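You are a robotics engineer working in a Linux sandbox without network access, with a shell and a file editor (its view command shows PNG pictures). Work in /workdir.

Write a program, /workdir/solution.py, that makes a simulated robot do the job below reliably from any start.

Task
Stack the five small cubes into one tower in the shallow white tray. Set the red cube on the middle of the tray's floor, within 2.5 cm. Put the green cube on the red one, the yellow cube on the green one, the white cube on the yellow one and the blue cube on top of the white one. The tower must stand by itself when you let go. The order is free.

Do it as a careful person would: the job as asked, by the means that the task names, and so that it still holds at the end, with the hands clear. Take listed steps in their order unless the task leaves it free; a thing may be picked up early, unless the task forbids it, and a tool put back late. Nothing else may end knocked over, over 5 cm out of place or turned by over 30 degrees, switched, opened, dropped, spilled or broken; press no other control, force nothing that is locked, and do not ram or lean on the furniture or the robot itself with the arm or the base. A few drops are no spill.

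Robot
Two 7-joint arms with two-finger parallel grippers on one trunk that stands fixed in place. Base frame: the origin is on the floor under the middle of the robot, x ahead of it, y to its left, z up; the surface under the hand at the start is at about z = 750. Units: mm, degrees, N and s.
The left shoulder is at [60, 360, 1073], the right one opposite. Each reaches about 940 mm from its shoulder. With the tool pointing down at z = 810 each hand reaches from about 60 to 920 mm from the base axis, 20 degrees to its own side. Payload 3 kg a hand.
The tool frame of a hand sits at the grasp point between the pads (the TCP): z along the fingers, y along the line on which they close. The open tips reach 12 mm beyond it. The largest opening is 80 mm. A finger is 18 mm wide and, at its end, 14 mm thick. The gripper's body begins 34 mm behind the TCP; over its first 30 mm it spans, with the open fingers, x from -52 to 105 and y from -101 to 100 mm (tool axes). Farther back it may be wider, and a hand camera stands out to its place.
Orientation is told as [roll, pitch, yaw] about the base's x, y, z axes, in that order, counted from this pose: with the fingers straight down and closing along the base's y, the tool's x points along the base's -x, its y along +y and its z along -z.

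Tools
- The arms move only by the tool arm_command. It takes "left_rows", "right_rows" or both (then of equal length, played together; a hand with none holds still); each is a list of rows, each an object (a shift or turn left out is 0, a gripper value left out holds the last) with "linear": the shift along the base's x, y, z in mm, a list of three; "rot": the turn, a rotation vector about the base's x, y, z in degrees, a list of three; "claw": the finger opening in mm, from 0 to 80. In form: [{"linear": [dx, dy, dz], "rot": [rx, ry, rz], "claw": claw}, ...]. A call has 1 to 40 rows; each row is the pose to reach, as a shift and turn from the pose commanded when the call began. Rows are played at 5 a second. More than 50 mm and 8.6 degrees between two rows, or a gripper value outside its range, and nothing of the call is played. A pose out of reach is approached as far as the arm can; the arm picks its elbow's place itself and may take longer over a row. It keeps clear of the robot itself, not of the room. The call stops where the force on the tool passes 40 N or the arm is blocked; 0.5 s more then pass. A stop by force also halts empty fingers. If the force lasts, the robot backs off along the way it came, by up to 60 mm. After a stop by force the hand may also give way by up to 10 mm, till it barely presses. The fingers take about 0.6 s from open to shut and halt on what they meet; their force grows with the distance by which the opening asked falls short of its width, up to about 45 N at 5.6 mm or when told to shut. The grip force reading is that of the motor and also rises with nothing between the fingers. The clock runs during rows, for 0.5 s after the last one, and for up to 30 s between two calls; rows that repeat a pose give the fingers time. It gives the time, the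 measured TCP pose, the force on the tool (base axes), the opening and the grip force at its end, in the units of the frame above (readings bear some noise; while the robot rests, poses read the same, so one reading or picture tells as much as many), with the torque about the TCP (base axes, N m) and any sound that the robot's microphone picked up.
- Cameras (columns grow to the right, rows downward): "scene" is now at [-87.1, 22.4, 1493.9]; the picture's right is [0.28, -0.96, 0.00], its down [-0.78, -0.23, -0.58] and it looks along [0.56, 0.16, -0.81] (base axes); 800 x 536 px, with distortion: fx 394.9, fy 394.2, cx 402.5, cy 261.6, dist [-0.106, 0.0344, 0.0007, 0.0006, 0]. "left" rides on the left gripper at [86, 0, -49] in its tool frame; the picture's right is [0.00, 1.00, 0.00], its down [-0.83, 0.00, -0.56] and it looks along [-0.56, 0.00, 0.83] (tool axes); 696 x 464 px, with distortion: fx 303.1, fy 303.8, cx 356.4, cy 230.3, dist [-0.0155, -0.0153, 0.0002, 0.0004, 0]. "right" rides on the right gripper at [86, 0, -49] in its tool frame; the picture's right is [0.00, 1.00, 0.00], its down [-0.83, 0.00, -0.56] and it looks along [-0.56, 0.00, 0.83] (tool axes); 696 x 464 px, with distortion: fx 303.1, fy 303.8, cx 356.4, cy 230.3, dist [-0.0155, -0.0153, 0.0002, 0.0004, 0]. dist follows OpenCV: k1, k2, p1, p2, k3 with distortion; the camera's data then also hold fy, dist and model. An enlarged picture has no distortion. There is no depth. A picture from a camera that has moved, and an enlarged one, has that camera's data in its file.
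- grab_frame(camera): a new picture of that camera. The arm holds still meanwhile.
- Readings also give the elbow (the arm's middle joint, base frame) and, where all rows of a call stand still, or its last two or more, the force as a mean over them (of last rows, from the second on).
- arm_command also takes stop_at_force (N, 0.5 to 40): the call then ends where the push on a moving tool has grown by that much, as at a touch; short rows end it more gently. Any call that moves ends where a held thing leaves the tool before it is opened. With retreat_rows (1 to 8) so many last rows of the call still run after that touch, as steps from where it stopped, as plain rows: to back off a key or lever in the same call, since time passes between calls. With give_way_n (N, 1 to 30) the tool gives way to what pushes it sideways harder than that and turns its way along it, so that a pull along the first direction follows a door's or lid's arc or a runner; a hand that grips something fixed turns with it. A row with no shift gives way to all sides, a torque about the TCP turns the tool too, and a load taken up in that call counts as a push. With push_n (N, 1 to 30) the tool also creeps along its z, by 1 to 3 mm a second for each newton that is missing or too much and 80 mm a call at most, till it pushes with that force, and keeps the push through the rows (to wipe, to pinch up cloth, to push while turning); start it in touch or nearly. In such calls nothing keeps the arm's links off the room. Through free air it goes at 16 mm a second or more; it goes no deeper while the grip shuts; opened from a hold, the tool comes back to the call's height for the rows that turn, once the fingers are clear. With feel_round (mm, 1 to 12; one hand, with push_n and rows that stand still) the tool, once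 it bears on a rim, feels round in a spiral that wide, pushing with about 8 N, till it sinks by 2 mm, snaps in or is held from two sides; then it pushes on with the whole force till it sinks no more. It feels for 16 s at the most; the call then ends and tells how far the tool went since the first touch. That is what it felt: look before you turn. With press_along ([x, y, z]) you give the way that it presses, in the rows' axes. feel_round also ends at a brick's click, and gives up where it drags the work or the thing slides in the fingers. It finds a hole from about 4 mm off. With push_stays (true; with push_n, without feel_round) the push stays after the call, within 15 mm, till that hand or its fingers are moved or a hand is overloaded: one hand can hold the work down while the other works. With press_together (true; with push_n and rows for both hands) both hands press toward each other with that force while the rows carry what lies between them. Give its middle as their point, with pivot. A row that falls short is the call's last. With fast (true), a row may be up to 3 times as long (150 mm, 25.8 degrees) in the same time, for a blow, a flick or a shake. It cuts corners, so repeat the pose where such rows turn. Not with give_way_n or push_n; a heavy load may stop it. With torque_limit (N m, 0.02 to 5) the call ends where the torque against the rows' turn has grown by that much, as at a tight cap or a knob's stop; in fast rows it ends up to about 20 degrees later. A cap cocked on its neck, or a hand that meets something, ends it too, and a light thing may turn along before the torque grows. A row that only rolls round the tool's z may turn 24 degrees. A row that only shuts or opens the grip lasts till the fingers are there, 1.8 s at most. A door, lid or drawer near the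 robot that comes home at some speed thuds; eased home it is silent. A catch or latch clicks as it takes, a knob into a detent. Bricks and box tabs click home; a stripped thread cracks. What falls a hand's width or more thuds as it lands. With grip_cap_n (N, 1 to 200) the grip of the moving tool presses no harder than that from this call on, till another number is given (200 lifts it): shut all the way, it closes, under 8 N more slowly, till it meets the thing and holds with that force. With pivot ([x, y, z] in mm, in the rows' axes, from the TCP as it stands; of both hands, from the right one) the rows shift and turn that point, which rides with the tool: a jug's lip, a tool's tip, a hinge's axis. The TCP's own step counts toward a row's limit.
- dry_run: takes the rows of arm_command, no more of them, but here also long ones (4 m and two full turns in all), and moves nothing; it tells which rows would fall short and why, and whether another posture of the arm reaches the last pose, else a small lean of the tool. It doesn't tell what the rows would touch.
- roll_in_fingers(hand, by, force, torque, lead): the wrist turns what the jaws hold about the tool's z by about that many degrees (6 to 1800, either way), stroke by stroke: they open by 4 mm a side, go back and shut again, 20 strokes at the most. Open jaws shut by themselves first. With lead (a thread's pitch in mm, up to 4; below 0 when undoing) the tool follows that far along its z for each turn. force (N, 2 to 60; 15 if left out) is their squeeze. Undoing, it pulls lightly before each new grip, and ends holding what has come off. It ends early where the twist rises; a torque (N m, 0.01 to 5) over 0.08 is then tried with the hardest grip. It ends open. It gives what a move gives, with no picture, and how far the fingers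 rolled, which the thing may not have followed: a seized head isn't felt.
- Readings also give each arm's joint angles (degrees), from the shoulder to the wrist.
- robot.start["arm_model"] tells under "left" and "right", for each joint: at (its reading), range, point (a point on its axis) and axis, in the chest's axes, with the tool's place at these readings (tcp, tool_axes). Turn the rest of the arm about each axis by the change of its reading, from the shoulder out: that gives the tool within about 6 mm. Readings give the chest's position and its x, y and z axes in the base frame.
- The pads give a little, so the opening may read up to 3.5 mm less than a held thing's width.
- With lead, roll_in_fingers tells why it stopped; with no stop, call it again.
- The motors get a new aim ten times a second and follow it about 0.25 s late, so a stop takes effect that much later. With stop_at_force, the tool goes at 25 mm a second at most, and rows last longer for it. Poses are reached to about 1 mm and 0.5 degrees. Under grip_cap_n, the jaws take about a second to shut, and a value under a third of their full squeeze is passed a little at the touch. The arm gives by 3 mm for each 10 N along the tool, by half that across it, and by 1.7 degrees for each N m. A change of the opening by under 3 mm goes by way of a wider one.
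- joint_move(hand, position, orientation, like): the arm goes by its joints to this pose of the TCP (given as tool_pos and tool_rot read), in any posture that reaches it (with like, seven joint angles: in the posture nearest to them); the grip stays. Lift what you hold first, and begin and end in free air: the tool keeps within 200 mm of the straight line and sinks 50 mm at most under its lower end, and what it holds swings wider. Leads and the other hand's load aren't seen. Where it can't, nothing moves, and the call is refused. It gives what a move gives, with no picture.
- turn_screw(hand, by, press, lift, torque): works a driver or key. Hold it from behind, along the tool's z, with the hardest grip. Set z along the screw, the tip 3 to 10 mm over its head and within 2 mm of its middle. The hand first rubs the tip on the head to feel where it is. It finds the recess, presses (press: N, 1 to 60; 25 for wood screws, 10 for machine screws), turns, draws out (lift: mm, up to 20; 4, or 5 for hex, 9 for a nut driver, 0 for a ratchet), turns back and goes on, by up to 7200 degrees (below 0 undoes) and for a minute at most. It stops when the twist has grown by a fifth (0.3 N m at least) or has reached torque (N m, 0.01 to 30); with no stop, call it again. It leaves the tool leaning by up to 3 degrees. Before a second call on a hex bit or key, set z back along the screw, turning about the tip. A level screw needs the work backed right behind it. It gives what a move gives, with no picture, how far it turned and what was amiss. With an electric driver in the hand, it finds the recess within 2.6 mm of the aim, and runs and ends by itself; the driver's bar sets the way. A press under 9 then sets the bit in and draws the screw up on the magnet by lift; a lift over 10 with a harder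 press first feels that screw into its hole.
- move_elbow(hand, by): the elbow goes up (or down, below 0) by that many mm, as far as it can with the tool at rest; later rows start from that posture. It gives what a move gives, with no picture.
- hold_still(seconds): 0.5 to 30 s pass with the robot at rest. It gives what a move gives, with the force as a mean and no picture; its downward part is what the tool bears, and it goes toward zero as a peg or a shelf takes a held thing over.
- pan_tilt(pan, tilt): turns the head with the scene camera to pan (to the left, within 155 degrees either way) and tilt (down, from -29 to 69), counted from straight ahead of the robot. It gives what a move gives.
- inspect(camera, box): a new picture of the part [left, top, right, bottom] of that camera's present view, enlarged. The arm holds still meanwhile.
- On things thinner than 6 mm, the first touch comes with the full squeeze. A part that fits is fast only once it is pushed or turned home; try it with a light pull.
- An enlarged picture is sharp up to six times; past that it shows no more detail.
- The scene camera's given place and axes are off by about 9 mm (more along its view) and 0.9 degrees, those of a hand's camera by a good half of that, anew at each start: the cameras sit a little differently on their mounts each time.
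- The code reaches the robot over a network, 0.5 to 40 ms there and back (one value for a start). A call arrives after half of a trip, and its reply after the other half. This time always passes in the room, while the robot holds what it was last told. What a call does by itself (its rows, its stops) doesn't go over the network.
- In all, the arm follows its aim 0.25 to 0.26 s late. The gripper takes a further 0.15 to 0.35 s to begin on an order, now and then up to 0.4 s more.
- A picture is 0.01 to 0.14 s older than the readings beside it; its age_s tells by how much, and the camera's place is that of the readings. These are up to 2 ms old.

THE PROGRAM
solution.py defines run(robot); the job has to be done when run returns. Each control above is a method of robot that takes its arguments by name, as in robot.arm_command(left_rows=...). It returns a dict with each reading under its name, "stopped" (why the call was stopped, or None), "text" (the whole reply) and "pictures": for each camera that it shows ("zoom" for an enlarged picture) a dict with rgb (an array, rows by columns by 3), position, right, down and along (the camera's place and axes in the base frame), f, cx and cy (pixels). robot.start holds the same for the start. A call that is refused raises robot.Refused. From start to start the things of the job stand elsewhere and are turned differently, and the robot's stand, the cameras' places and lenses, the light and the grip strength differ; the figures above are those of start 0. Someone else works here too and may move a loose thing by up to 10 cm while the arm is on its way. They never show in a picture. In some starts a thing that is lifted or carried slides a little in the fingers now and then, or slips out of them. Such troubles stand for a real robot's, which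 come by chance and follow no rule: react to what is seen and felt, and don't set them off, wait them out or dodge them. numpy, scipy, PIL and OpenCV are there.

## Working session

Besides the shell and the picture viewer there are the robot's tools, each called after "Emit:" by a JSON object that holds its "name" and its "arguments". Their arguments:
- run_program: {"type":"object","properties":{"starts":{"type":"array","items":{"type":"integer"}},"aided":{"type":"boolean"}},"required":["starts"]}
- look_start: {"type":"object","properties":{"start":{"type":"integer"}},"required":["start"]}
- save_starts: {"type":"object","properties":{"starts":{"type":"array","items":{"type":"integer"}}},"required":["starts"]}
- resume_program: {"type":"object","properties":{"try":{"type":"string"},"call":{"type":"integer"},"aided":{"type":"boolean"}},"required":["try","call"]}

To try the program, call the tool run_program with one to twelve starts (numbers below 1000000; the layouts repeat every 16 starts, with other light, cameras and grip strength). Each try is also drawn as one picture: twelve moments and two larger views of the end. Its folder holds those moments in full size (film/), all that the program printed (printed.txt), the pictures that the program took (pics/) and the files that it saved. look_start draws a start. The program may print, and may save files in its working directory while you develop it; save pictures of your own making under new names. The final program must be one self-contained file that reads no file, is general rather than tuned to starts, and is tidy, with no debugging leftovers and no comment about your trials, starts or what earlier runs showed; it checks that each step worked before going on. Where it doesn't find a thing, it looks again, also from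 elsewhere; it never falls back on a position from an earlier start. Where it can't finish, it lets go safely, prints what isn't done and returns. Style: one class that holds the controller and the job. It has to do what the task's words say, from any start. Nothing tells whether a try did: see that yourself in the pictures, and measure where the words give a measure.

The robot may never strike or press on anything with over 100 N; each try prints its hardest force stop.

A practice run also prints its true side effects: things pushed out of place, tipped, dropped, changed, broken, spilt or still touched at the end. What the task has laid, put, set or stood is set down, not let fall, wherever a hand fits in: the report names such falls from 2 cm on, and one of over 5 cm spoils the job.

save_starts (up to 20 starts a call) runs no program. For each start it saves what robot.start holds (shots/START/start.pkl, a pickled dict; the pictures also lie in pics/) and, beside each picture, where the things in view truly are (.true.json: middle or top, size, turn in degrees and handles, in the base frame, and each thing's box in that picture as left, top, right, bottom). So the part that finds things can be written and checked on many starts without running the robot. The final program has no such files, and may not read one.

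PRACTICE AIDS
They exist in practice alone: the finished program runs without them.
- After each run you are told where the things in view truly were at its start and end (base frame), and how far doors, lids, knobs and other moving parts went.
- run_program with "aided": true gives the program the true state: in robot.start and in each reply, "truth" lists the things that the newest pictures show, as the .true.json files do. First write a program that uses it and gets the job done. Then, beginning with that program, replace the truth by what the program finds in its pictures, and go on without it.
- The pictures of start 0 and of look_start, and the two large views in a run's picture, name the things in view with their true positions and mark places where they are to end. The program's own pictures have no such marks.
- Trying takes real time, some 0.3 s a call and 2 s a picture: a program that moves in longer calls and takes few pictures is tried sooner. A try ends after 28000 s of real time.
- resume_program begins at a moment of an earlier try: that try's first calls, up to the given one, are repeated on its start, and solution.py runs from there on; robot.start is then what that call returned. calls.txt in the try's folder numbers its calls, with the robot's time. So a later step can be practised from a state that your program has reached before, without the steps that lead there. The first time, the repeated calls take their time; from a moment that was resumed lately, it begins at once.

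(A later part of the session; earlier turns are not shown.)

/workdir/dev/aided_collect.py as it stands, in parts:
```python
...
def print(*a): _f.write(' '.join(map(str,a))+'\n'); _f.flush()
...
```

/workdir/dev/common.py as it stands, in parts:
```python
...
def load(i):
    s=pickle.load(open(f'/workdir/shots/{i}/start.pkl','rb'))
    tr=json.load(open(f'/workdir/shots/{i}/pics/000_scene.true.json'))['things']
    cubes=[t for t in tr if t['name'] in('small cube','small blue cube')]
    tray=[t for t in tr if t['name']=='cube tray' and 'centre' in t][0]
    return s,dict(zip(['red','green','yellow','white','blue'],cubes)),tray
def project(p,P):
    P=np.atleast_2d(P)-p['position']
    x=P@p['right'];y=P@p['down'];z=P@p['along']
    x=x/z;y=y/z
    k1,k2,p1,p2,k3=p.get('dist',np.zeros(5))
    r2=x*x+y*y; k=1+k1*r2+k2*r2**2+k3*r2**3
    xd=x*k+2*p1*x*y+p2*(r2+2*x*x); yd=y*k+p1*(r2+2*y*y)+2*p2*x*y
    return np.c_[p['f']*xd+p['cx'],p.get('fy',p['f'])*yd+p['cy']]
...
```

View /tmp/o.png

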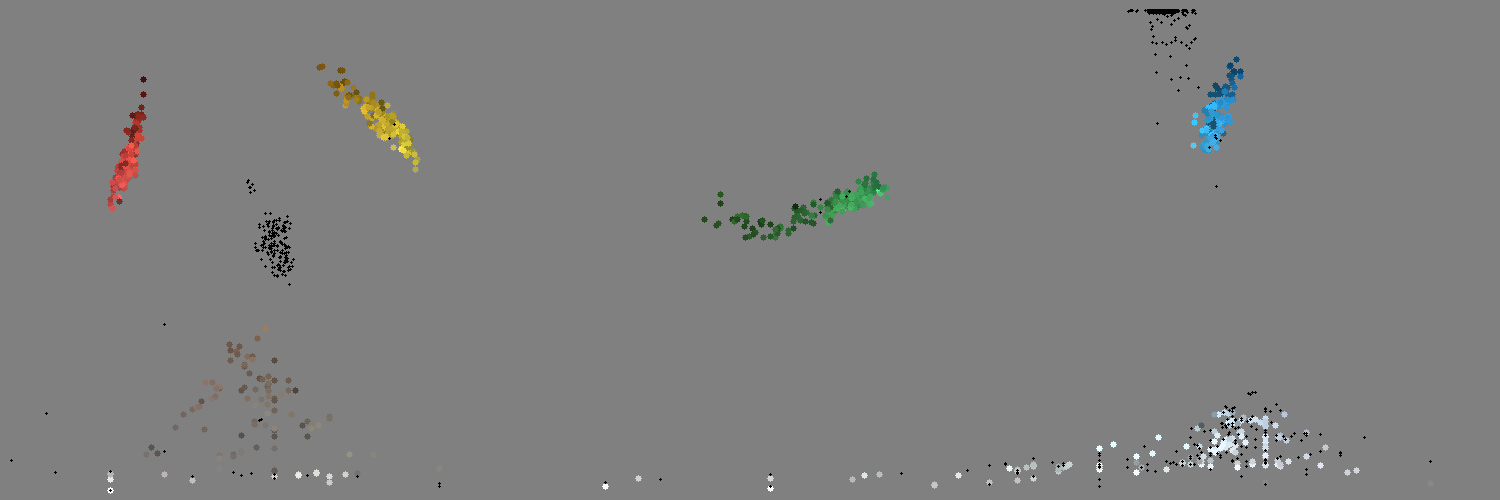

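```bash
mkdir -p /workdir/dev/src; cd /workdir/dev/src; cat > a_head.py <<'E'
"""Stack five small cubes into one tower on the middle of a shallow white tray.

The head camera finds the things. Each hand's camera, calibrated on the cubes themselves, then
measures them from near by fitting a box's edges to the picture. Cubes are set down by touch, and
every step is checked by sight, so that the next one is chosen from how things really stand.
Units: mm, degrees, N. Places are in the base frame unless a name or comment says otherwise.
"""
import itertools
from types import SimpleNamespace

import cv2
import numpy as np
from scipy.optimize import least_squares
from scipy.spatial.transform import Rotation

ORDER = ("red", "green", "yellow", "white", "blue")
CUBE = 40.0
CUBE_HALF = np.full(3, CUBE / 2)
TRAY_HALF = np.array([55.0, 75.0, 10.0])
TRAY_FLOOR = 4.0
TABLE_Z = 750.0
UP = np.array([0.0, 0.0, 1.0])

# Soft windows (rise from, rise to, fall from, fall to) on hue, saturation and brightness.
ANY = (-2, -1, 400, 401)
COLOURS = {
    "red": ((-20, -10, 11, 19), (0.3, 0.45, 2, 3), (0.05, 0.12, 2, 3)),
    "green": ((85, 100, 152, 168), (0.25, 0.4, 2, 3), (0.05, 0.12, 2, 3)),
    "yellow": ((33, 41, 68, 80), (0.45, 0.62, 2, 3), (0.1, 0.2, 2, 3)),
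    "white": (ANY, (-2, -1, 0.28, 0.42), (0.15, 0.28, 2, 3)),
    "blue": ((189, 197, 218, 235), (0.35, 0.5, 0.84, 1.02), (0.05, 0.12, 2, 3)),
}

CORNERS = np.array(list(itertools.product((-1.0, 1.0), repeat=3)))
EDGES = np.array([pair for pair in itertools.combinations(range(8), 2)
                  if np.abs(CORNERS[pair[0]] - CORNERS[pair[1]]).sum() == 2])
EDGE_MIDDLES = CORNERS[EDGES].mean(axis=1)
E
cat > b_vision.py <<'E'


# ---------------------------------------------------------------- geometry

def norm(vectors):
    return np.linalg.norm(vectors, axis=-1)


def wrap(angle, period):
    return (angle + period / 2) % period - period / 2


def turn_by(rotation_vectors):
    return Rotation.from_rotvec(rotation_vectors, degrees=True).as_matrix()


def make_box(centre, turn=np.eye(3), half=CUBE_HALF):
    return SimpleNamespace(centre=np.array(centre, float), turn=turn, half=np.array(half, float))


def box_points(box, units=CORNERS):
    return box.centre + (units * box.half) @ box.turn.T


def shifted(box, change, axes=np.eye(3)):
    """The box shifted by change[:3] and turned by change[3:], both along the given axes."""
    return make_box(box.centre + axes @ change[:3], turn_by(axes @ change[3:]) @ box.turn, box.half)


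def yaw_of(box):
    side = box.turn[:, np.argmin(np.round(np.abs(box.turn[2]), 1))]
    return np.degrees(np.arctan2(side[1], side[0]))


def lean_of(box):
    return np.degrees(np.arccos(min(1.0, np.abs(box.turn[2]).max())))


def apart(a, b):
    """Level distance between two boxes' middles."""
    return norm(a.centre[:2] - b.centre[:2])


# ---------------------------------------------------------------- vision

def make_view(picture, mount=np.zeros(6)):
    """A picture with its camera's data; mount corrects the camera's place in its own axes."""
    axes = np.column_stack([picture["right"], picture["down"], picture["along"]])
    rgb = cv2.GaussianBlur(np.asarray(picture["rgb"], np.float32), (0, 0), 0.7)
    hsv = cv2.cvtColor(rgb / 255, cv2.COLOR_RGB2HSV)
    hsv[..., 0] = (hsv[..., 0] + 60) % 360 - 60
    tones = rgb - 0.4 * rgb.mean(axis=2, keepdims=True)   # colour counts for more than shading
    view = SimpleNamespace(
        position=np.array(picture["position"], float), axes=Rotation.from_matrix(axes).as_matrix(),
        focal=np.array([picture["f"], picture.get("fy", picture["f"])]),
        middle=np.array([picture["cx"], picture["cy"]]), dist=picture.get("dist", np.zeros(5)),
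        hsv=hsv, tones=tones * (140 / max(70.0, np.percentile(rgb, 75))), likeness={}, hidden=[])
    return remounted(view, mount)


def remounted(view, mount):
    return SimpleNamespace(**{**vars(view), "position": view.position + view.axes @ mount[:3],
                              "axes": view.axes @ turn_by(mount[3:])})


def project(view, points):
    local = (points - view.position) @ view.axes
    depth = np.maximum(local[..., 2], 1.0)
    x, y = local[..., 0] / depth, local[..., 1] / depth
    k1, k2, p1, p2, k3 = view.dist
    r2 = np.minimum(x * x + y * y, 2.6)   # the lens model folds back beyond the picture
    radial = 1 + r2 * (k1 + r2 * (k2 + r2 * k3))
    skew = 2 * np.clip(p1 * y + p2 * x, -0.01, 0.01)
    pixels = np.stack([x * (radial + skew) + p2 * r2, y * (radial + skew) + p1 * r2], axis=-1)
    return np.clip(pixels * view.focal + view.middle, -5000, 5000)


def pixels_per_mm(view, points):
    return view.focal[0] / np.maximum((points - view.position) @ view.axes[:, 2], 20.0)


def sample(image, pixels, outside=None):
    """The image's values at sub-pixel places."""
    places = np.ascontiguousarray(pixels.reshape(len(pixels), -1, 2), np.float32)
    border = cv2.BORDER_REPLICATE if outside is None else cv2.BORDER_CONSTANT
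    values = cv2.remap(image, places, None, cv2.INTER_LINEAR, borderMode=border, borderValue=outside or 0)
    return values.reshape(pixels.shape[:-1] + image.shape[2:])


def likeness(view, colour):
    """How well each pixel goes with the colour, from 0 to 1."""
    if colour not in view.likeness:
        windows = [np.interp(view.hsv[..., i], window, (0, 1, 1, 0))
                   for i, window in enumerate(COLOURS[colour])]
        view.likeness[colour] = np.prod(windows, axis=0).astype(np.float32)
    return view.likeness[colour]


def open_sight(view, covers):
    """1 where the picture isn't covered by the robot's hand or one of the given boxes."""
    sight = np.ones(view.hsv.shape[:2], np.float32)
    for box in list(covers) + view.hidden:
        corners = box_points(box)
        if ((corners - view.position) @ view.axes[:, 2]).min() > 5:
            cv2.fillConvexPoly(sight, cv2.convexHull(project(view, corners).round().astype(np.int32)), 0)
    return cv2.erode(sight, np.ones((7, 7)), borderType=cv2.BORDER_CONSTANT, borderValue=0)


def faces_seen(view, centres, turns, half):
    """For each edge, how many of its faces look at the camera: 1 on the outline, 2 inside it."""
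    eye = np.einsum("...ji,...j->...i", turns, view.position - centres)
    return (eye[..., None, :] * EDGE_MIDDLES > half).sum(axis=-1)


def rate_poses(view, colour, sight, centres, turns, half, gap):
    """How much each pose's edges lie on steps in the picture that have the colour inside."""
    corners = project(view, centres[:, None] + np.einsum("nij,kj->nki", turns, CORNERS * half))
    first, along = corners[:, EDGES[:, 0]], corners[:, EDGES[:, 1]] - corners[:, EDGES[:, 0]]
    length = norm(along) + 1e-6
    outward = along[..., ::-1] * (1, -1) / length[..., None]
    outward *= np.sign(((first - corners.mean(axis=1, keepdims=True)) * outward).sum(-1, keepdims=True))
    spots = first[:, :, None] + np.linspace(0.15, 0.85, 6)[:, None] * along[:, :, None]
    inner, outer = spots - gap * outward[:, :, None], spots + gap * outward[:, :, None]
    step = norm(sample(view.tones, inner) - sample(view.tones, outer))
    step /= step + 14
    like_in, like_out = sample(likeness(view, colour), inner), sample(likeness(view, colour), outer)
    faces = faces_seen(view, centres, turns, half)[..., None]
    outline = step * (0.25 + 0.75 * like_in) * (1 - 0.5 * like_out)
    crease = 0.35 * step * like_in * like_out
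    seen = sample(sight, spots, outside=0)
    weight = np.sqrt(length)[..., None]
    total = (weight * ((faces == 1) * (seen * outline + (1 - seen) * 0.3) + (faces == 2) * seen * crease))
    return total.mean(axis=2).sum(axis=1) / ((weight * (faces == 1)).sum(axis=(1, 2)) + 1e-6)


def search_pose(view, colour, sight, box, spans, axes):
    """The best pose within the spans (three shifts, three turns) of the box's, coarse to fine."""
    steps = np.array([5.0] * 3 + [np.degrees(5.0 / norm(box.half[:2]))] * 3) * (np.array(spans) > 0)
    if np.count_nonzero(spans) > 4:
        steps *= 1.5
    counts = [int(np.ceil(span / step)) if step else 0 for span, step in zip(spans, steps)]
    changes = np.array(list(itertools.product(*[range(-n, n + 1) for n in counts]))) * steps
    around = np.array(list(itertools.product(*[(-1, 0, 1) if n else (0,) for n in counts])))
    scale = pixels_per_mm(view, box.centre)
    while True:
        gap = max(1.3, 0.6 * steps[:3].max() * scale)
        rates = np.concatenate([
            rate_poses(view, colour, sight, box.centre + part[:, :3] @ axes.T,
                       turn_by(part[:, 3:] @ axes.T) @ box.turn, box.half, gap)
            for part in np.array_split(changes, len(changes) // 4000 + 1)])
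        if steps[:3].max() * scale < 1.3:
            return shifted(box, changes[rates.argmax()], axes)
        steps = steps / 2
        best = changes[np.argsort(-rates)[:10]]
        changes = np.unique((best[:, None] + around * steps).reshape(-1, 6).round(4), axis=0)


def find_edges(view, sight, box, reach):
    """Looks across the box's visible edges for the strongest step within reach (pixels)."""
    faces = faces_seen(view, box.centre, box.turn, box.half)
    if not np.array_equal(box.half, CUBE_HALF):
        faces[faces == 2] = 0
    first, last = CORNERS[EDGES[faces > 0, 0]], CORNERS[EDGES[faces > 0, 1]]
    units = (first[:, None] + np.linspace(0.14, 0.86, 10)[:, None] * (last - first)[:, None]).reshape(-1, 3)
    spots = project(view, box_points(box, units))
    along = project(view, box_points(box, units + np.repeat(last - first, 10, axis=0) * 0.04)) - spots
    across = along[:, ::-1] * (1, -1) / (norm(along)[:, None] + 1e-9)
    offsets = np.arange(-reach - 1, reach + 1.01, 0.5)
    profiles = np.mean([sample(view.tones, (spots + slide * along)[:, None] + offsets[:, None] * across[:, None])
                        for slide in (-1, -0.5, 0, 0.5, 1)], axis=0)
    slopes, offsets = norm(profiles[:, 2:] - profiles[:, :-2]), offsets[1:-1]
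    peak = 1 + (slopes * np.exp(-0.4 * (offsets / reach) ** 2))[:, 1:-1].argmax(axis=1)
    before, strength, after = (slopes[np.arange(len(peak)), peak + i] for i in (-1, 0, 1))
    fraction = np.clip(0.5 * (after - before) / np.maximum(2 * strength - before - after, 1e-6), -1, 1)
    seen = sample(sight, spots, outside=0) > 0.9
    outline = np.repeat(faces[faces > 0] == 1, 10)
    return SimpleNamespace(
        units=units, across=across, pixels=spots + (offsets[peak] + 0.5 * fraction)[:, None] * across,
        seen=seen, outline=outline, size=np.sqrt(norm(along)), strength=strength,
        weight=seen * np.clip((strength - 1.5) / 5, 0, 1) * np.where(outline, 1, 0.6)
        * np.clip(norm(along) / 0.6, 0, 1))


def edge_misses(view, box, edges):
    return ((project(view, box_points(box, edges.units)) - edges.pixels) * edges.across).sum(axis=1)


def fit_box(view, colour, guess, spans, slack, covers=(), axes=np.eye(3)):
    """Fits a box to the picture. It is searched within the spans round the guess, and then pulled
    onto the edges, giving way by about the slack (six figures each, along the axes)."""
    sight = open_sight(view, covers)
    start = search_pose(view, colour, sight, guess, spans, axes)
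    scale = pixels_per_mm(view, start.centre)
    tolerance = max(0.8, 0.5 * scale) * (1 if np.array_equal(start.half, CUBE_HALF) else 4)
    change, slack = np.zeros(6), np.array(slack, float)
    for reach in (2.5, 2.0, 1.5):
        edges = find_edges(view, sight, shifted(start, change, axes), np.ceil(2 * reach * tolerance) / 2)
        for _ in range(3):
            misses = edge_misses(view, shifted(start, change, axes), edges)
            slopes = np.column_stack([edge_misses(view, shifted(start, change + nudge, axes), edges) - misses
                                      for nudge in 0.01 * np.eye(6)]) / 0.01
            weighted = slopes.T * edges.weight / (tolerance ** 2 + 2 * misses ** 2)
            change -= np.linalg.solve(weighted @ slopes + np.diag(slack ** -2),
                                      weighted @ misses + change / slack ** 2)
    box = shifted(start, change, axes)
    box.edges = edges = find_edges(view, sight, box, np.ceil(6 * tolerance) / 2)
    on_edge = (np.abs(edge_misses(view, box, edges)) < tolerance) * np.clip(edges.strength / 2 - 1, 0, 1)
    outline = edges.outline * edges.size
    box.seen = (outline * edges.seen).sum() / (outline.sum() + 1e-9)
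    box.match = (outline * edges.seen * on_edge).sum() / ((outline * edges.seen).sum() + 1e-9)
    box.colour = colour_share(view, colour, sight, box)
    box.score = box.match * min(1.0, box.colour / 0.7) * min(1.0, box.seen / 0.55)
    return box


def colour_share(view, colour, sight, box):
    """How well the uncovered part of the box's picture goes with the colour."""
    inside = np.zeros(sight.shape, np.uint8)
    outline = cv2.convexHull(project(view, box_points(box, CORNERS * 0.88)).round().astype(np.int32))
    cv2.fillConvexPoly(inside, outline, 1)
    inside = inside * sight
    return (likeness(view, colour) * inside).sum() / max(inside.sum(), 15.0)


def colour_spots(view, colour, half, height, covers=(), count=4):
    """Places at that height where a patch of the colour, about the box's size, stands out."""
    grid = np.stack(np.meshgrid(np.arange(150, 1100, 6.0), np.arange(-700, 700, 6.0), [height]), -1).reshape(-1, 3)
    pixels, scale = project(view, grid), pixels_per_mm(view, grid)
    sight = open_sight(view, covers)
    keep = sample(sight, pixels[None, :30000], outside=0)[0] > 0.5
    keep = np.r_[keep, sample(sight, pixels[None, 30000:], outside=0)[0] > 0.5]
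    grid, pixels, scale = grid[keep], pixels[keep], scale[keep]
    sums = cv2.integral(np.dstack([likeness(view, colour) * sight, sight]))

    def within(radius):
        limit = np.array(sight.shape[::-1])
        (left, top), (right, bottom) = (np.clip(pixels + sign * (radius * scale)[:, None] + 0.5, 0, limit)
                                        .round().astype(int).T for sign in (-1, 1))
        return sums[bottom, right] - sums[top, right] - sums[bottom, left] + sums[top, left]

    core, ring = within(0.8 * half[0]), within(norm(half) * 1.35) - within(norm(half) * 0.85)
    merit = core[:, 0] / (1.6 * half[0] * scale + 1) ** 2 - 0.8 * ring[:, 0] / (ring[:, 1] + 1)
    spots = []
    while len(spots) < count and len(merit) and merit.max() > 0.12:
        spots.append(grid[merit.argmax()])
        merit[norm(grid - spots[-1]) < 1.5 * half[0]] = -1
    return spots
E
cd /workdir/dev; cat > tv.py <<'E'
import sys,glob,time,pickle
exec(open('/workdir/dev/src/a_head.py').read()+open('/workdir/dev/src/b_vision.py').read())
import common
DOWN=np.diag([-1.,1,-1])
def tbox(t):
    if t['name']=='cube tray': return make_box(t['centre'],turn_by([0,0,t['yaw']+90]),TRAY_HALF)
    return make_box(t['centre'],turn_by([0,0,t['yaw']]))
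def toolpose(read,h): return np.array(read[h+'_tool_pos']),Rotation.from_euler('xyz',read[h+'_tool_rot'],degrees=True).as_matrix()@DOWN
def fingers(read,h):
    p,R=toolpose(read,h); o=read[h+'_opening']/2; out=[]
    for s in(-1,1):
        out.append(make_box(p+R@[0,s*(o+8),1],R,[11,8,12])); out.append(make_box(p+R@[0,s*(o+15),-26],R,[12,14,16]))
    return out
def drawbox(im,view,b,col=(255,0,255),s=1):
    q=project(view,box_points(b)); f=faces_seen(view,b.centre,b.turn,b.half)
    for (a,c),k in zip(EDGES,f):
        if k: cv2.line(im,tuple(((q[a]+.5)*s*16-8).astype(int)),tuple(((q[c]+.5)*s*16-8).astype(int)),col,1,cv2.LINE_AA,4)
E
cat > t1.py <<'E'
from tv import *
# blind search in the start pictures and the survey pictures
data=[]
for i in range(32):
    s,cubes,tray=common.load(i)
    for c in('left','right'): data.append((f's{i}{c}',c,s['pictures'][c],cubes,tray,s))
for d in sorted(glob.glob('/workdir/runs/00[678]*')):
    e=pickle.load(open(d+'/log.pkl','rb'))[0]; data.append((d[-9:],'scene',e['pic'],e['cubes'],e['tray'],None))
res={}
t0=time.time()
for tag,c,p,cubes,tray,read in data[int(sys.argv[1])::2]:
    v=make_view(p)
    if read: v.hidden=fingers(read,c)
    for n in ORDER+('tray',):
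        T=tbox(tray if n=='tray' else cubes[n]); col='white' if n=='tray' else n
        vis=sample(open_sight(v,[]),project(v,box_points(T))[None],0).mean()
        fits=[fit_box(v,col,make_box(s,half=T.half),(12,12,0,0,0,90 if n=='tray' else 45),(5,5,4,1,1,8)) for s in colour_spots(v,col,T.half,T.centre[2],count=2 if n=='tray' else 4)]
        good=[f for f in fits if apart(f,T)<(40 if c=='scene' else 25)]; bad=[f for f in fits if apart(f,T)>=(40 if c=='scene' else 25)]
        g=max(good,key=lambda f:f.score,default=None); b=max(bad,key=lambda f:f.score,default=None)
        res.setdefault((n,c=='scene'),[]).append((tag,vis,g.score if g else 0,b.score if b else 0,wrap(yaw_of(g)-yaw_of(T),90) if g else 0,(b.centre-tray['centre']).round() if b else None,g and (round(g.match,2),round(g.colour,2))))
print(time.time()-t0)
for k,r in res.items():
    g=np.array([x[2] for x in r if x[1]>0.9]); b=np.array([x[3] for x in r]); y=np.abs([x[4] for x in r if x[1]>.9])
    print(k,len(g),'good',np.sort(g)[:4].round(2),np.median(g).round(2),'bad',np.sort(b)[-4:].round(2),'yaw',np.sort(y)[-3:].round(1))
    for x in r:
        if (x[1]>.9 and (x[2]<0.6 or abs(x[4])>5)) or x[3]>0.6: print('      ',x[0],np.round(x[1:5],2),x[5],x[6] and [float(a) for a in x[6]])
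E
python3 t1.py 0 > /tmp/a0 2>&1 & python3 t1.py 1 > /tmp/a1 2>&1; wait; cat /tmp/a0 /tmp/a1
```

```text
36.74587965011597
('red', False) 18 good [0.92 0.92 0.95 0.97] 1.0 bad [0.24 0.28 0.29 0.55] yaw [1.2 1.2 1.3]
('green', False) 21 good [0.92 0.95 0.97 0.99] 1.0 bad [0.39 0.4  0.43 0.52] yaw [2.1 2.1 2.5]
('yellow', False) 12 good [0.92 0.93 0.93 0.94] 0.96 bad [0.41 0.42 0.44 0.63] yaw [2.4 2.6 2.7]
       s5left [0.88 1.   0.63 2.48] [ 200. -214.    7.] [1.0, 1.0]
('white', False) 29 good [0.85 0.86 0.86 0.9 ] 0.99 bad [0.6  0.61 0.63 0.66] yaw [1.4 2.1 2.3]
       s15left [0.75 1.   0.66 0.42] [28. 47. 11.] [1.0, 1.0]
       s18left [1.   0.98 0.63 0.96] [432.  97.   9.] [0.98, 1.0]
       s19left [1.   0.95 0.61 0.08] [173. 568.  11.] [0.95, 1.0]
       s24left [1.   0.97 0.6  0.69] [174. 594.  12.] [0.97, 0.9800000190734863]
('blue', False) 31 good [0.75 0.75 0.76 0.78] 0.9 bad [0.45 0.46 0.46 0.54] yaw [1.8 1.8 3.6]
('tray', False) 5 good [0.77 0.98 0.98 0.98] 0.98 bad [0.83 0.84 0.93 0.93] yaw [0.7 1.1 1.5]
       s0left [0.88 1.   0.75 1.2 ] [189. 764.   3.] [1.0, 1.0]
       s1left [0.75 0.79 0.8  2.02] [163. 746.  -1.] [0.79, 1.0]
       s2left [ 0.5   0.76  0.82 -1.5 ] [194. 756.  -1.] [0.76, 1.0]
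       s3left [1.   0.77 0.82 0.75] [180. 776.   2.] [0.77, 1.0]
       s4left [0.5  0.54 0.79 0.01] [190. 765.  -1.] [0.54, 0.7799999713897705]
       s5left [0.88 1.   0.7  0.67] [179. 766.  -0.] [1.0, 0.9800000190734863]
       s6left [0.5  0.   0.93 0.  ] [171. 762.   0.] None
       s7left [ 0.5   0.52  0.8  -0.58] [189. 763.  -0.] [0.52, 0.800000011920929]
       s10left [1.   0.98 0.65 1.53] [175. 770.  -2.] [0.98, 1.0]
       s11left [ 0.62  0.55  0.81 -1.46] [189. 741.   2.] [0.55, 0.7900000214576721]
       s13left [0.25 0.   0.83 0.  ] [260. 806.  -0.] None
       s14left [1.   1.   0.7  0.15] [190. 765.   1.] [1.0, 1.0]
       s15left [0.25 0.   0.79 0.  ] [188. 745.   3.] None
       s17left [0.75 1.   0.66 0.39] [161. 804.  -1.] [1.0, 1.0]
       s22left [0.88 0.73 0.75 1.67] [182. 756.  -3.] [0.73, 0.9900000095367432]
       s23left [ 0.62  0.9   0.77 -0.83] [191. 753.   2.] [0.9, 1.0]
       s26left [0.88 0.97 0.84 0.48] [179. 778.  -1.] [0.97, 1.0]
       s28left [0.62 0.76 0.67 0.72] [193. 759.  -0.] [0.76, 1.0]
       s29left [1.   0.98 0.93 1.09] [170. 761.  -0.] [0.98, 0.9800000190734863]
('red', True) 9 good [0.73 0.74 0.88 0.95] 0.95 bad [0.38 0.39 0.42 0.43] yaw [1.4 2.4 6. ]
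       07_start1 [1.   0.74 0.39 5.97] [ 362. -487.   11.] [0.74, 0.9900000095367432]
('green', True) 9 good [0.97 0.98 0.98 1.  ] 1.0 bad [0. 0. 0. 1.] yaw [2.  2.5 2.5]
       _start108 [ 1.    1.    1.   -1.99] [199. -77.   7.] [1.0, 0.9700000286102295]
('yellow', True) 9 good [0.75 0.89 0.9  0.9 ] 0.95 bad [0.27 0.3  0.82 0.98] yaw [2.1 3.3 3.6]
       _start108 [1.   0.95 0.82 0.82] [ 178. -177.    5.] [0.95, 1.0]
       8_start15 [1.   1.   0.98 0.51] [ 279. -158.   13.] [1.0, 1.0]
('white', True) 9 good [0.86 0.87 0.89 0.89] 0.93 bad [0.5  0.5  0.52 0.55] yaw [2.  2.2 2.5]
('blue', True) 9 good [0.26 0.41 0.73 0.74] 0.74 bad [0.4  0.46 0.49 0.88] yaw [ 3.6  5.1 29.6]
       06_start0 [1.   0.26 0.29 3.57] [397. 141.  12.] [0.53, 0.3400000035762787]
       07_start1 [1.   0.88 0.32 5.07] [431. 556.  13.] [0.88, 0.9399999976158142]
       _start108 [ 1.    0.41  0.88 29.57] [285. 240.  12.] [0.41, 0.8299999833106995]
('tray', True) 9 good [0.88 0.95 0.95 0.95] 1.0 bad [0.56 0.6  0.6  0.61] yaw [1.6 2.1 2.5]
       07_start4 [1.   1.   0.61 0.44] [ 172. -421.    3.] [1.0, 1.0]
       8_start13 [ 1.    0.95  0.6  -2.07] [ 184. -442.    0.] [0.95, 0.9900000095367432]
37.849812507629395
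('red', False) 8 good [0.98 0.98 0.98 0.98] 0.99 bad [0.37 0.37 0.39 0.45] yaw [0.8 1.1 1.2]
('green', False) 27 good [0.86 0.89 0.94 0.95] 1.0 bad [0.29 0.29 0.31 0.35] yaw [1.3 1.6 1.9]
('yellow', False) 32 good [0.81 0.82 0.83 0.84] 0.98 bad [0.14 0.19 0.26 0.39] yaw [2.1 2.7 2.8]
('white', False) 3 good [0.98 1.   1.  ] 1.0 bad [0.5  0.51 0.52 0.57] yaw [0.1 1.3 1.8]
('blue', False) 24 good [0.7  0.72 0.74 0.75] 0.81 bad [0.51 0.54 0.54 0.66] yaw [1.6 4.5 4.6]
       s2right [0.88 0.67 0.66 1.05] [292. 366.  15.] [0.67, 1.0]
('tray', False) 27 good [0.69 0.77 0.81 0.84] 0.98 bad [0.53 0.59 0.66 0.66] yaw [2.3 2.4 2.4]
       s12right [ 1.    0.81  0.66 -2.32] [492. 554.   2.] [0.81, 1.0]
       s15right [0.5  0.   0.66 0.  ] [603. -82.   2.] None
('red', True) 9 good [0.75 0.93 0.95 0.96] 0.97 bad [0.41 0.5  0.53 0.63] yaw [0.7 1.  1.1]
       6_start10 [1.   1.   0.63 0.15] [ 336. -496.   10.] [1.0, 1.0]
('green', True) 9 good [0.91 0.97 0.98 1.  ] 1.0 bad [0 0 0 0] yaw [2.7 2.8 2.8]
('yellow', True) 9 good [0.85 0.85 0.9  0.9 ] 0.9 bad [0 0 0 0] yaw [0.7 0.8 2.4]
('white', True) 9 good [0.86 0.89 0.95 0.95] 0.97 bad [0.52 0.52 0.65 0.75] yaw [1.4 1.5 3. ]
       6_start10 [ 1.    0.98  0.75 -0.67] [177. 576.  11.] [0.98, 1.0]
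       06_start6 [1.   0.97 0.65 2.98] [174. 582.  11.] [0.97, 0.8600000143051147]
('blue', True) 9 good [0.68 0.75 0.76 0.79] 0.85 bad [0.41 0.42 0.43 0.47] yaw [1.2 2.2 2.7]
('tray', True) 9 good [0.98 1.   1.   1.  ] 1.0 bad [0.5  0.5  0.56 0.56] yaw [1.5 2.  2.2]
```

```bash
cd /workdir/dev; cat > src/c_calib.py <<'E'


def solve_mount(sightings):
    """The hand camera's error on its mount, from (view, colour, fitted cube) seen from several sides.
    Sightings that disagree with the others, as of a cube that was moved meanwhile, are left out.
    Returns the error and the sightings that were kept."""
    sightings = list(sightings)
    while sightings:
        cubes = {colour: make_box([*box.centre[:2], TABLE_Z + CUBE / 2], turn_by(yaw_of(box) * UP))
                 for _, colour, box in sightings}
        quarters = [turn_by(90 * round((yaw_of(box) - yaw_of(cubes[colour])) / 90) * UP)
                    for _, colour, box in sightings]
        prior = np.r_[6, 6, 6, 0.7, 0.7, 0.7, np.tile([100, 100, 1.0, 1, 1, 100], len(cubes))]

        def misses(x):
            moved = {colour: shifted(box, change) for (colour, box), change in zip(cubes.items(), x[6:].reshape(-1, 6))}
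            return [np.sqrt(box.edges.weight) * edge_misses(
                remounted(view, x[:6]), make_box(moved[colour].centre, moved[colour].turn @ quarter), box.edges)
                for (view, colour, box), quarter in zip(sightings, quarters)]

        x = least_squares(lambda x: np.concatenate(misses(x) + [x / prior]), np.zeros(len(prior)),
                          loss="soft_l1", f_scale=0.5, max_nfev=40).x
        errors = [np.median(np.abs(part[part != 0])) for part in misses(x)]
        if max(errors) < 0.7:
            return x[:6], sightings
        del sightings[int(np.argmax(errors))]
    return np.zeros(6), []
E
sed -i "s#open('/workdir/dev/src/b_vision.py').read())#open('/workdir/dev/src/b_vision.py').read()+open('/workdir/dev/src/c_calib.py').read())#" tv.py
cat > t2.py <<'E'
from tv import *
rng=np.random.default_rng(0)
res={}; mounts={}
def rec(k,tag,f,T,ax=np.eye(3)):
    r=Rotation.from_matrix(f.turn@T.turn.T).as_rotvec(degrees=True)
    res.setdefault(k,[]).append((tag,*(ax.T@(f.centre-T.centre)),*(ax.T@r),f.score,f.seen,f.match,f.colour))
for d in sorted(glob.glob('/workdir/runs/00[678]*'))[int(sys.argv[1])::2]:
    L=pickle.load(open(d+'/log.pkl','rb')); M={}
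    for h in('left','right'):
        S=[]
        for e in L:
            if e['tag']=='cal' and e['cam']==h:
                v=make_view(e['pic']); v.hidden=fingers(e['read'],h)
                for n in ORDER:
                    T=tbox(e['cubes'][n])
                    if T.centre[2]>773.5 or sample(open_sight(v,[]),project(v,box_points(T))[None],0).mean()<0.9: continue
                    f=fit_box(v,n,T,(20,20,0,0,0,10),(5,5,4,1,1,8))
                    if f.score>0.65: S.append((v,n,f))
        t=time.time(); M[h],K=solve_mount(S); print(d[-9:],h,len(S),len(K),M[h].round(2),round(time.time()-t,1))
    mounts[d]=M
    for e in L:
        st,*n=e['tag'].split(); h=e['cam']
        if not n or h=='scene': continue
        n=n[0]; k=ORDER.index(n); tag=d[-9:]+' '+e['tag']
        v=make_view(e['pic'],M[h]); T=tbox(e['cubes'][n]); p,R=toolpose(e['read'],h)
        if st in('over','hover','placed'):
            v.hidden=fingers(e['read'],h)
            g=shifted(T,rng.uniform(-1,1,6)*[10,10,1,0,0,10])
            rec(st,tag,fit_box(v,n,g,(15,15,0,0,0,15),(5,5,2,1,1,8)),T)
        if st in('side','above','touch'):
            g=shifted(T,rng.uniform(-1,1,6)*[8,0,8,0,20,0],R)
            t=time.time(); H=fit_box(v,n,g,(15,0,15,0,40,0),(5,1,5,1,8,1),axes=R); rec('held '+st,tag,H,T,R)
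            if st=='above':
                v.hidden=fingers(e['read'],h)+[H]
                if k:
                    T=tbox(e['cubes'][ORDER[k-1]]); g=shifted(T,rng.uniform(-1,1,6)*[10,10,1,0,0,10])
                    rec('top',tag,fit_box(v,ORDER[k-1],g,(15,15,0,0,0,15),(5,5,1,1,1,8)),T)
                T=tbox(e['tray']); g=shifted(T,rng.uniform(-1,1,6)*[10,10,0,0,0,5])
                rec('tray',tag,fit_box(v,'white',g,(15,15,0,0,0,10),(5,5,1,.3,.3,8),[tbox(e['cubes'][m]) for m in ORDER[:k]]),T)
pickle.dump((res,mounts),open(f'/tmp/res{sys.argv[1]}.pkl','wb'))
E
cat > t2s.py <<'E'
import pickle,numpy as np
np.set_printoptions(suppress=True,linewidth=150)
a,b=[pickle.load(open(f'/tmp/res{i}.pkl','rb'))[0] for i in(0,1)]
for k in a:
    r=a[k]+b[k]; v=np.array([x[1:] for x in r])
    print(k,len(r),'mean',v[:,:6].mean(0).round(1),'sd',v[:,:6].std(0).round(1),'score',np.percentile(v[:,6],[0,5,50]).round(2))
    n=0
    for x,w in zip(r,v):
        if np.abs(w[:3]).max()>3 or np.abs(w[3:6]).max()>4.5 or w[6]<0.6:
            n+=1
            if n<7: print('     ',x[0],w[:6].round(1),w[6:].round(2))
    if n>6: print('      ...',n)
E
python3 t2.py 0 > /tmp/a0 2>&1 & python3 t2.py 1 > /tmp/a1 2>&1; wait; head -8 /tmp/a0; awk '$3!=$4' /tmp/a0 /tmp/a1; python3 t2s.py
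```

```text
06_start0 left 13 13 [ 4.35 -4.14  5.96 -0.05 -0.03  0.27] 3.8
06_start0 right 10 10 [ 2.95 -0.36  0.85 -0.11 -0.67  0.34] 0.9
06_start3 left 9 9 [ 5.1  -5.95  2.67  0.   -0.25 -0.4 ] 0.7
06_start3 right 9 9 [ 7.03 -3.75  2.3  -0.14 -0.84  0.24] 2.9
07_start1 left 8 8 [  2.06   3.35 -14.43  -0.17   0.16   0.24] 3.4
07_start1 right 9 9 [ -0.54   2.7  -10.64   0.2    0.8   -0.25] 0.7
07_start4 left 12 12 [-2.1   0.86  5.1  -0.23 -0.11  0.43] 1.1
07_start4 right 10 10 [ 1.1   3.08 -2.53 -0.47 -0.52  0.  ] 1.7
over 90 mean [ 0.1  0.1 -0.4  0.  -0.3  0.1] sd [0.7 0.6 0.9 0.3 0.7 0.5] score [0.89 0.94 1.  ]
      06_start3 over green [ 0.2  0.2 -3.1 -0.3 -0.7 -0.4] [1. 1. 1. 1.]
hover 90 mean [-0.1  0.3  0.  -0.  -0.1 -0. ] sd [0.7 0.7 0.8 0.3 0.6 0.5] score [0.94 0.96 1.  ]
held side 90 mean [ 0.6  0.5 -0.5 -0.   0.2  0.1] sd [1.4 0.7 1.7 0.3 4.1 0.3] score [0.41 0.62 1.  ]
      06_start0 side red [ 3.5  0.  -5.9  0.4 -5.2 -0.3] [0.8  0.57 0.8  1.  ]
      07_start1 side red [  1.    1.1   1.2  -0.3 -21.   -0. ] [0.54 1.   0.54 1.  ]
      07_start1 side blue [-5.   0.6  5.8 -0.2  8.3  0.2] [0.67 1.   0.67 1.  ]
      start3014 side white [ 4.7 -0.1 -6.  -0.5 -5.5 -0.4] [0.58 0.65 0.58 0.99]
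      6_start10 side green [ 1.1  1.  -1.4  0.2  7.8  0. ] [0.85 1.   0.85 1.  ]
      07_start2 side red [ 4.3  0.3 -2.1  0.3  1.5 -0.3] [0.5 1.  0.5 1. ]
      ... 9
held above 90 mean [ 0.5  0.4 -0.5  0.   0.7  0.1] sd [1.4 0.7 1.9 0.3 4.4 0.3] score [0.4  0.61 1.  ]
      06_start0 above red [ 4.3  0.2 -5.9 -0.  -5.3 -0.2] [0.8  0.57 0.8  1.  ]
      06_start3 above blue [ 2.8  0.8  0.4  0.4 11.   0.1] [0.8  0.75 0.8  1.  ]
      07_start1 above red [ 3.7  0.7 -5.9  0.3 13.8  0.2] [0.5  1.   0.5  0.98]
      07_start1 above green [-1.8 -0.7  4.3  0.1  7.4 -0.2] [0.64 1.   0.64 1.  ]
      07_start1 above blue [-4.7  0.4  6.2 -0.1  8.2  0.1] [0.69 1.   0.69 1.  ]
      07_start4 above yellow [  0.9   0.9   2.4  -0.2 -15.9   0.3] [0.56 1.   0.56 0.98]
      ... 11
tray 90 mean [ 2.8  0.3  0.  -0.  -0.  -0.3] sd [2.5 0.6 0.5 0.  0.  0.4] score [0.58 0.62 0.92]
      06_start0 above yellow [ 2.9  0.1 -0.3  0.   0.  -0.7] [0.58 0.82 0.58 0.99]
      06_start0 above white [ 3.6  0.9  0.3 -0.   0.   0.2] [0.82 0.82 0.82 0.99]
      06_start0 above blue [ 4.3 -0.6 -0.5 -0.   0.  -0.4] [0.94 0.82 0.94 1.  ]
      06_start3 above yellow [ 3.7  1.1 -1.8  0.  -0.  -0.8] [0.69 0.85 0.69 0.98]
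      06_start3 above white [ 4.   0.7  0.6 -0.   0.  -0.1] [0.7  0.82 0.7  0.99]
      07_start1 above green [ 3.6 -0.5 -1.2  0.  -0.  -0.2] [0.78 0.85 0.78 0.99]
      ... 34
held touch 90 mean [ 0.8  0.4 -0.5  0.   2.4  0.1] sd [2.1 0.7 2.5 0.3 9.7 0.3] score [0.35 0.53 1.  ]
      06_start3 touch yellow [ 4.1  0.8  7.3  0.1 24.9  0.3] [0.62 1.   0.62 1.  ]
      07_start1 touch red [ 3.2  0.7  0.5  0.3 64.  -0.2] [0.52 1.   0.52 1.  ]
      07_start1 touch white [ 8.1 -0.1 -9.7  0.1 20.3  0.4] [0.57 1.   0.57 0.92]
      07_start1 touch blue [-2.4  1.5  1.7 -0.2  2.5  0.1] [0.42 1.   0.42 1.  ]
      _start108 touch yellow [ 12.8   0.4 -11.1  -0.4 -12.7  -0.2] [0.58 0.55 0.58 0.83]
      start3014 touch blue [ 4.3  0.6  6.4 -0.1 30.2  0.4] [0.6 1.  0.6 1. ]
      ... 12
placed 90 mean [-0.1  0.4 -0.4 -0.1 -0.4 -0.1] sd [0.7 0.7 0.8 0.2 0.4 0.3] score [0.91 0.99 1.  ]
top 72 mean [-0.3  0.9 -0.3 -0.   0.3 -0.2] sd [2.6 3.4 0.8 0.2 0.3 1. ] score [0.   0.84 1.  ]
      6_start10 above green [-21.6  28.2  -0.3   0.    0.    6. ] [0. 0. 0. 0.]
      6_start10 above blue [ 0.7 -1.5 -0.9 -0.1 -0.6 -4.7] [0.29 0.3  0.54 1.  ]
```

```bash
cd /workdir/dev; cat > t3.py <<'E'
from tv import *
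mounts={**pickle.load(open('/tmp/res0.pkl','rb'))[1],**pickle.load(open('/tmp/res1.pkl','rb'))[1]}
ims=[]
for run,tag,what in [('006_start0','side red',0),('007_start1','above red',0),('007_start1','touch white',0),('006_start3','touch yellow',0),('006_start0','above yellow',1),('007_start1','above green',1)]:
    d='/workdir/runs/'+run; e=[e for e in pickle.load(open(d+'/log.pkl','rb')) if e['tag']==tag][0]; h=e['cam']; n=tag.split()[1]
    v=make_view(e['pic'],mounts[d][h]); p,R=toolpose(e['read'],h); T=tbox(e['tray'] if what else e['cubes'][n])
    im=cv2.resize(e['pic']['rgb'][:,:,::-1],None,fx=2,fy=2,interpolation=cv2.INTER_CUBIC)
    if what: drawbox(im,v,T,(255,0,255),2)
    else:
        for c in project(v,box_points(T)): cv2.circle(im,tuple((c*2+.5).astype(int)),3,(255,0,255),-1)
    c=project(v,T.centre)*2; x=int(np.clip(c[0]-260,0,1392-520)); y=int(np.clip(c[1]-200,0,928-400)); 
    if what: x+=130
    ims.append(im[y:y+400,x:x+520])
cv2.imwrite('/tmp/o.png',np.vstack([np.hstack(ims[:3]),np.hstack(ims[3:])]))
E
python3 t3.py
```

```text
(no output)
```

View /tmp/o.png

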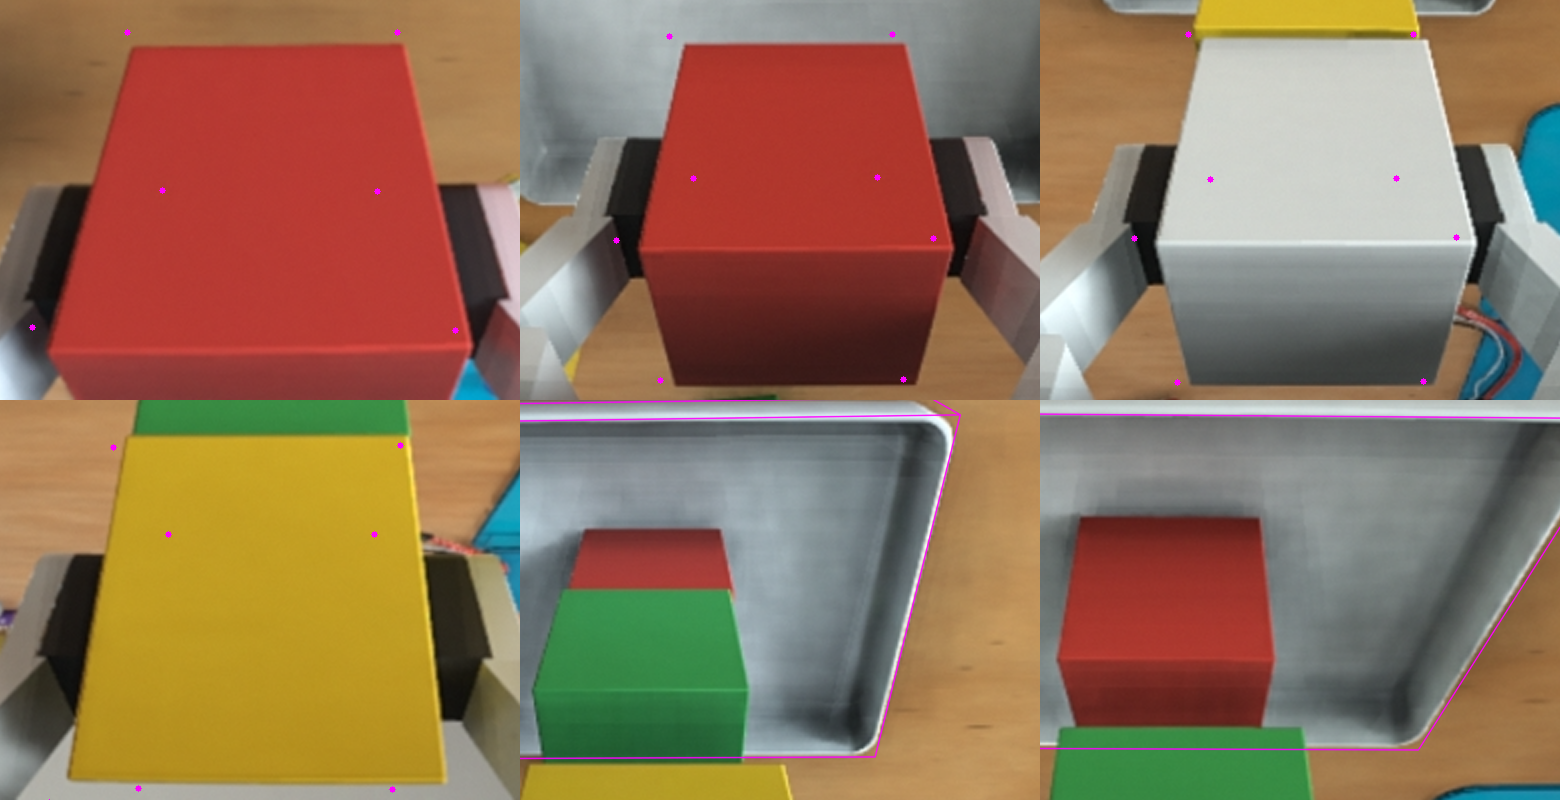

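```bash
cd /workdir/dev; cat > t4.py <<'E'
from tv import *
np.set_printoptions(suppress=True,linewidth=150)
mounts={**pickle.load(open('/tmp/res0.pkl','rb'))[1],**pickle.load(open('/tmp/res1.pkl','rb'))[1]}
rng=np.random.default_rng(0); res={}
for d in sorted(mounts):
    for e in pickle.load(open(d+'/log.pkl','rb')):
        st,*n=e['tag'].split(); h=e['cam']
        if h=='scene': continue
        if sys.argv[1]=='held':
            if st not in('above','touch'): continue
            n=n[0]; v=make_view(e['pic'],mounts[d][h]); T=tbox(e['cubes'][n]); p,R=toolpose(e['read'],h)
            g=shifted(T,rng.uniform(-1,1,6)*[8,0,8,0,20,0],R); t=time.time()
            f=fit_box(v,n,g,(15,3,15,0,40,0),(5,3,5,1,8,1),axes=R)
            err=np.r_[R.T@(f.centre-T.centre),R.T@Rotation.from_matrix(f.turn@T.turn.T).as_rotvec(degrees=True),f.score,f.seen,time.time()-t]
            res.setdefault(st,[]).append(err)
            if np.abs(err[:3]).max()>3 or abs(err[4])>5 or f.score<.65: print(d[-9:],e['tag'],err.round(2))
        else:
            if st not in('above','cal','placed'): continue
            v=make_view(e['pic'],mounts[d][h]); v.hidden=fingers(e['read'],h); T=tbox(e['tray'])
            for hz in(7,5,3):
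                T.half=np.array([55,75,hz]); T.centre[2]=770-hz
                f=fit_box(v,'white',shifted(T,rng.uniform(-1,1,6)*[10,10,0,0,0,5]),(15,15,0,0,0,10),(5,5,1,.3,.3,8),[tbox(c) for c in e['cubes'].values()])
                if f.seen>.6: res.setdefault((hz,st),[]).append(np.r_[f.centre-T.centre,wrap(yaw_of(f)-yaw_of(T),90),f.score])
for k,v in sorted(res.items()): v=np.array(v); print(k,len(v),v.mean(0).round(2),v.std(0).round(2),np.abs(v[:,:2]).max().round(1),v[:,6 if len(v[0])>6 else 4].min().round(2))
E
python3 t4.py held > /tmp/a0 2>&1 & python3 t4.py tray > /tmp/a1 2>&1; wait; cat /tmp/a0 /tmp/a1
```

```text
06_start6 above yellow [-1.21  1.19 -0.68  0.17  2.25 -0.02  0.45  1.    0.1 ]
above 90 [ 0.2   0.5  -0.48  0.01  0.08  0.13  0.99  0.82  0.09] [0.76 0.85 0.87 0.27 0.8  0.29 0.06 0.15 0.01] 2.3 0.45
touch 90 [ 0.12  0.59 -0.42  0.04  0.06  0.15  0.99  0.82  0.09] [0.8  0.83 0.83 0.25 0.78 0.28 0.04 0.15 0.01] 2.7 0.7
(3, 'above') 82 [-0.31  0.38  0.07 -0.08  0.89] [2.92 0.59 0.46 0.33 0.15] 5.0 0.57
(3, 'cal') 74 [ 1.19 -1.05 -0.31 -0.01  0.91] [3.14 3.94 0.47 1.34 0.1 ] 10.0 0.53
(3, 'placed') 80 [ 1.62  0.23 -0.08 -0.14  0.94] [1.73 0.59 0.29 0.32 0.13] 3.8 0.58
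(5, 'above') 82 [ 0.65  0.37  0.08 -0.14  0.82] [2.44 0.59 0.47 0.54 0.16] 4.0 0.5
(5, 'cal') 74 [ 0.31  0.21 -0.12 -0.31  0.89] [2.76 2.81 0.41 1.54 0.12] 9.5 0.54
(5, 'placed') 80 [ 2.23  0.24 -0.03 -0.18  0.93] [1.42 0.58 0.31 0.35 0.12] 4.1 0.57
(7, 'above') 82 [ 2.34  0.34  0.08 -0.24  0.8 ] [1.3  0.59 0.5  0.39 0.14] 4.5 0.56
(7, 'cal') 73 [ 0.25 -0.09 -0.17  0.01  0.92] [1.82 1.07 0.31 0.98 0.08] 5.5 0.68
(7, 'placed') 80 [ 2.62  0.21 -0.03 -0.25  0.87] [1.05 0.59 0.34 0.36 0.13] 4.4 0.56
```

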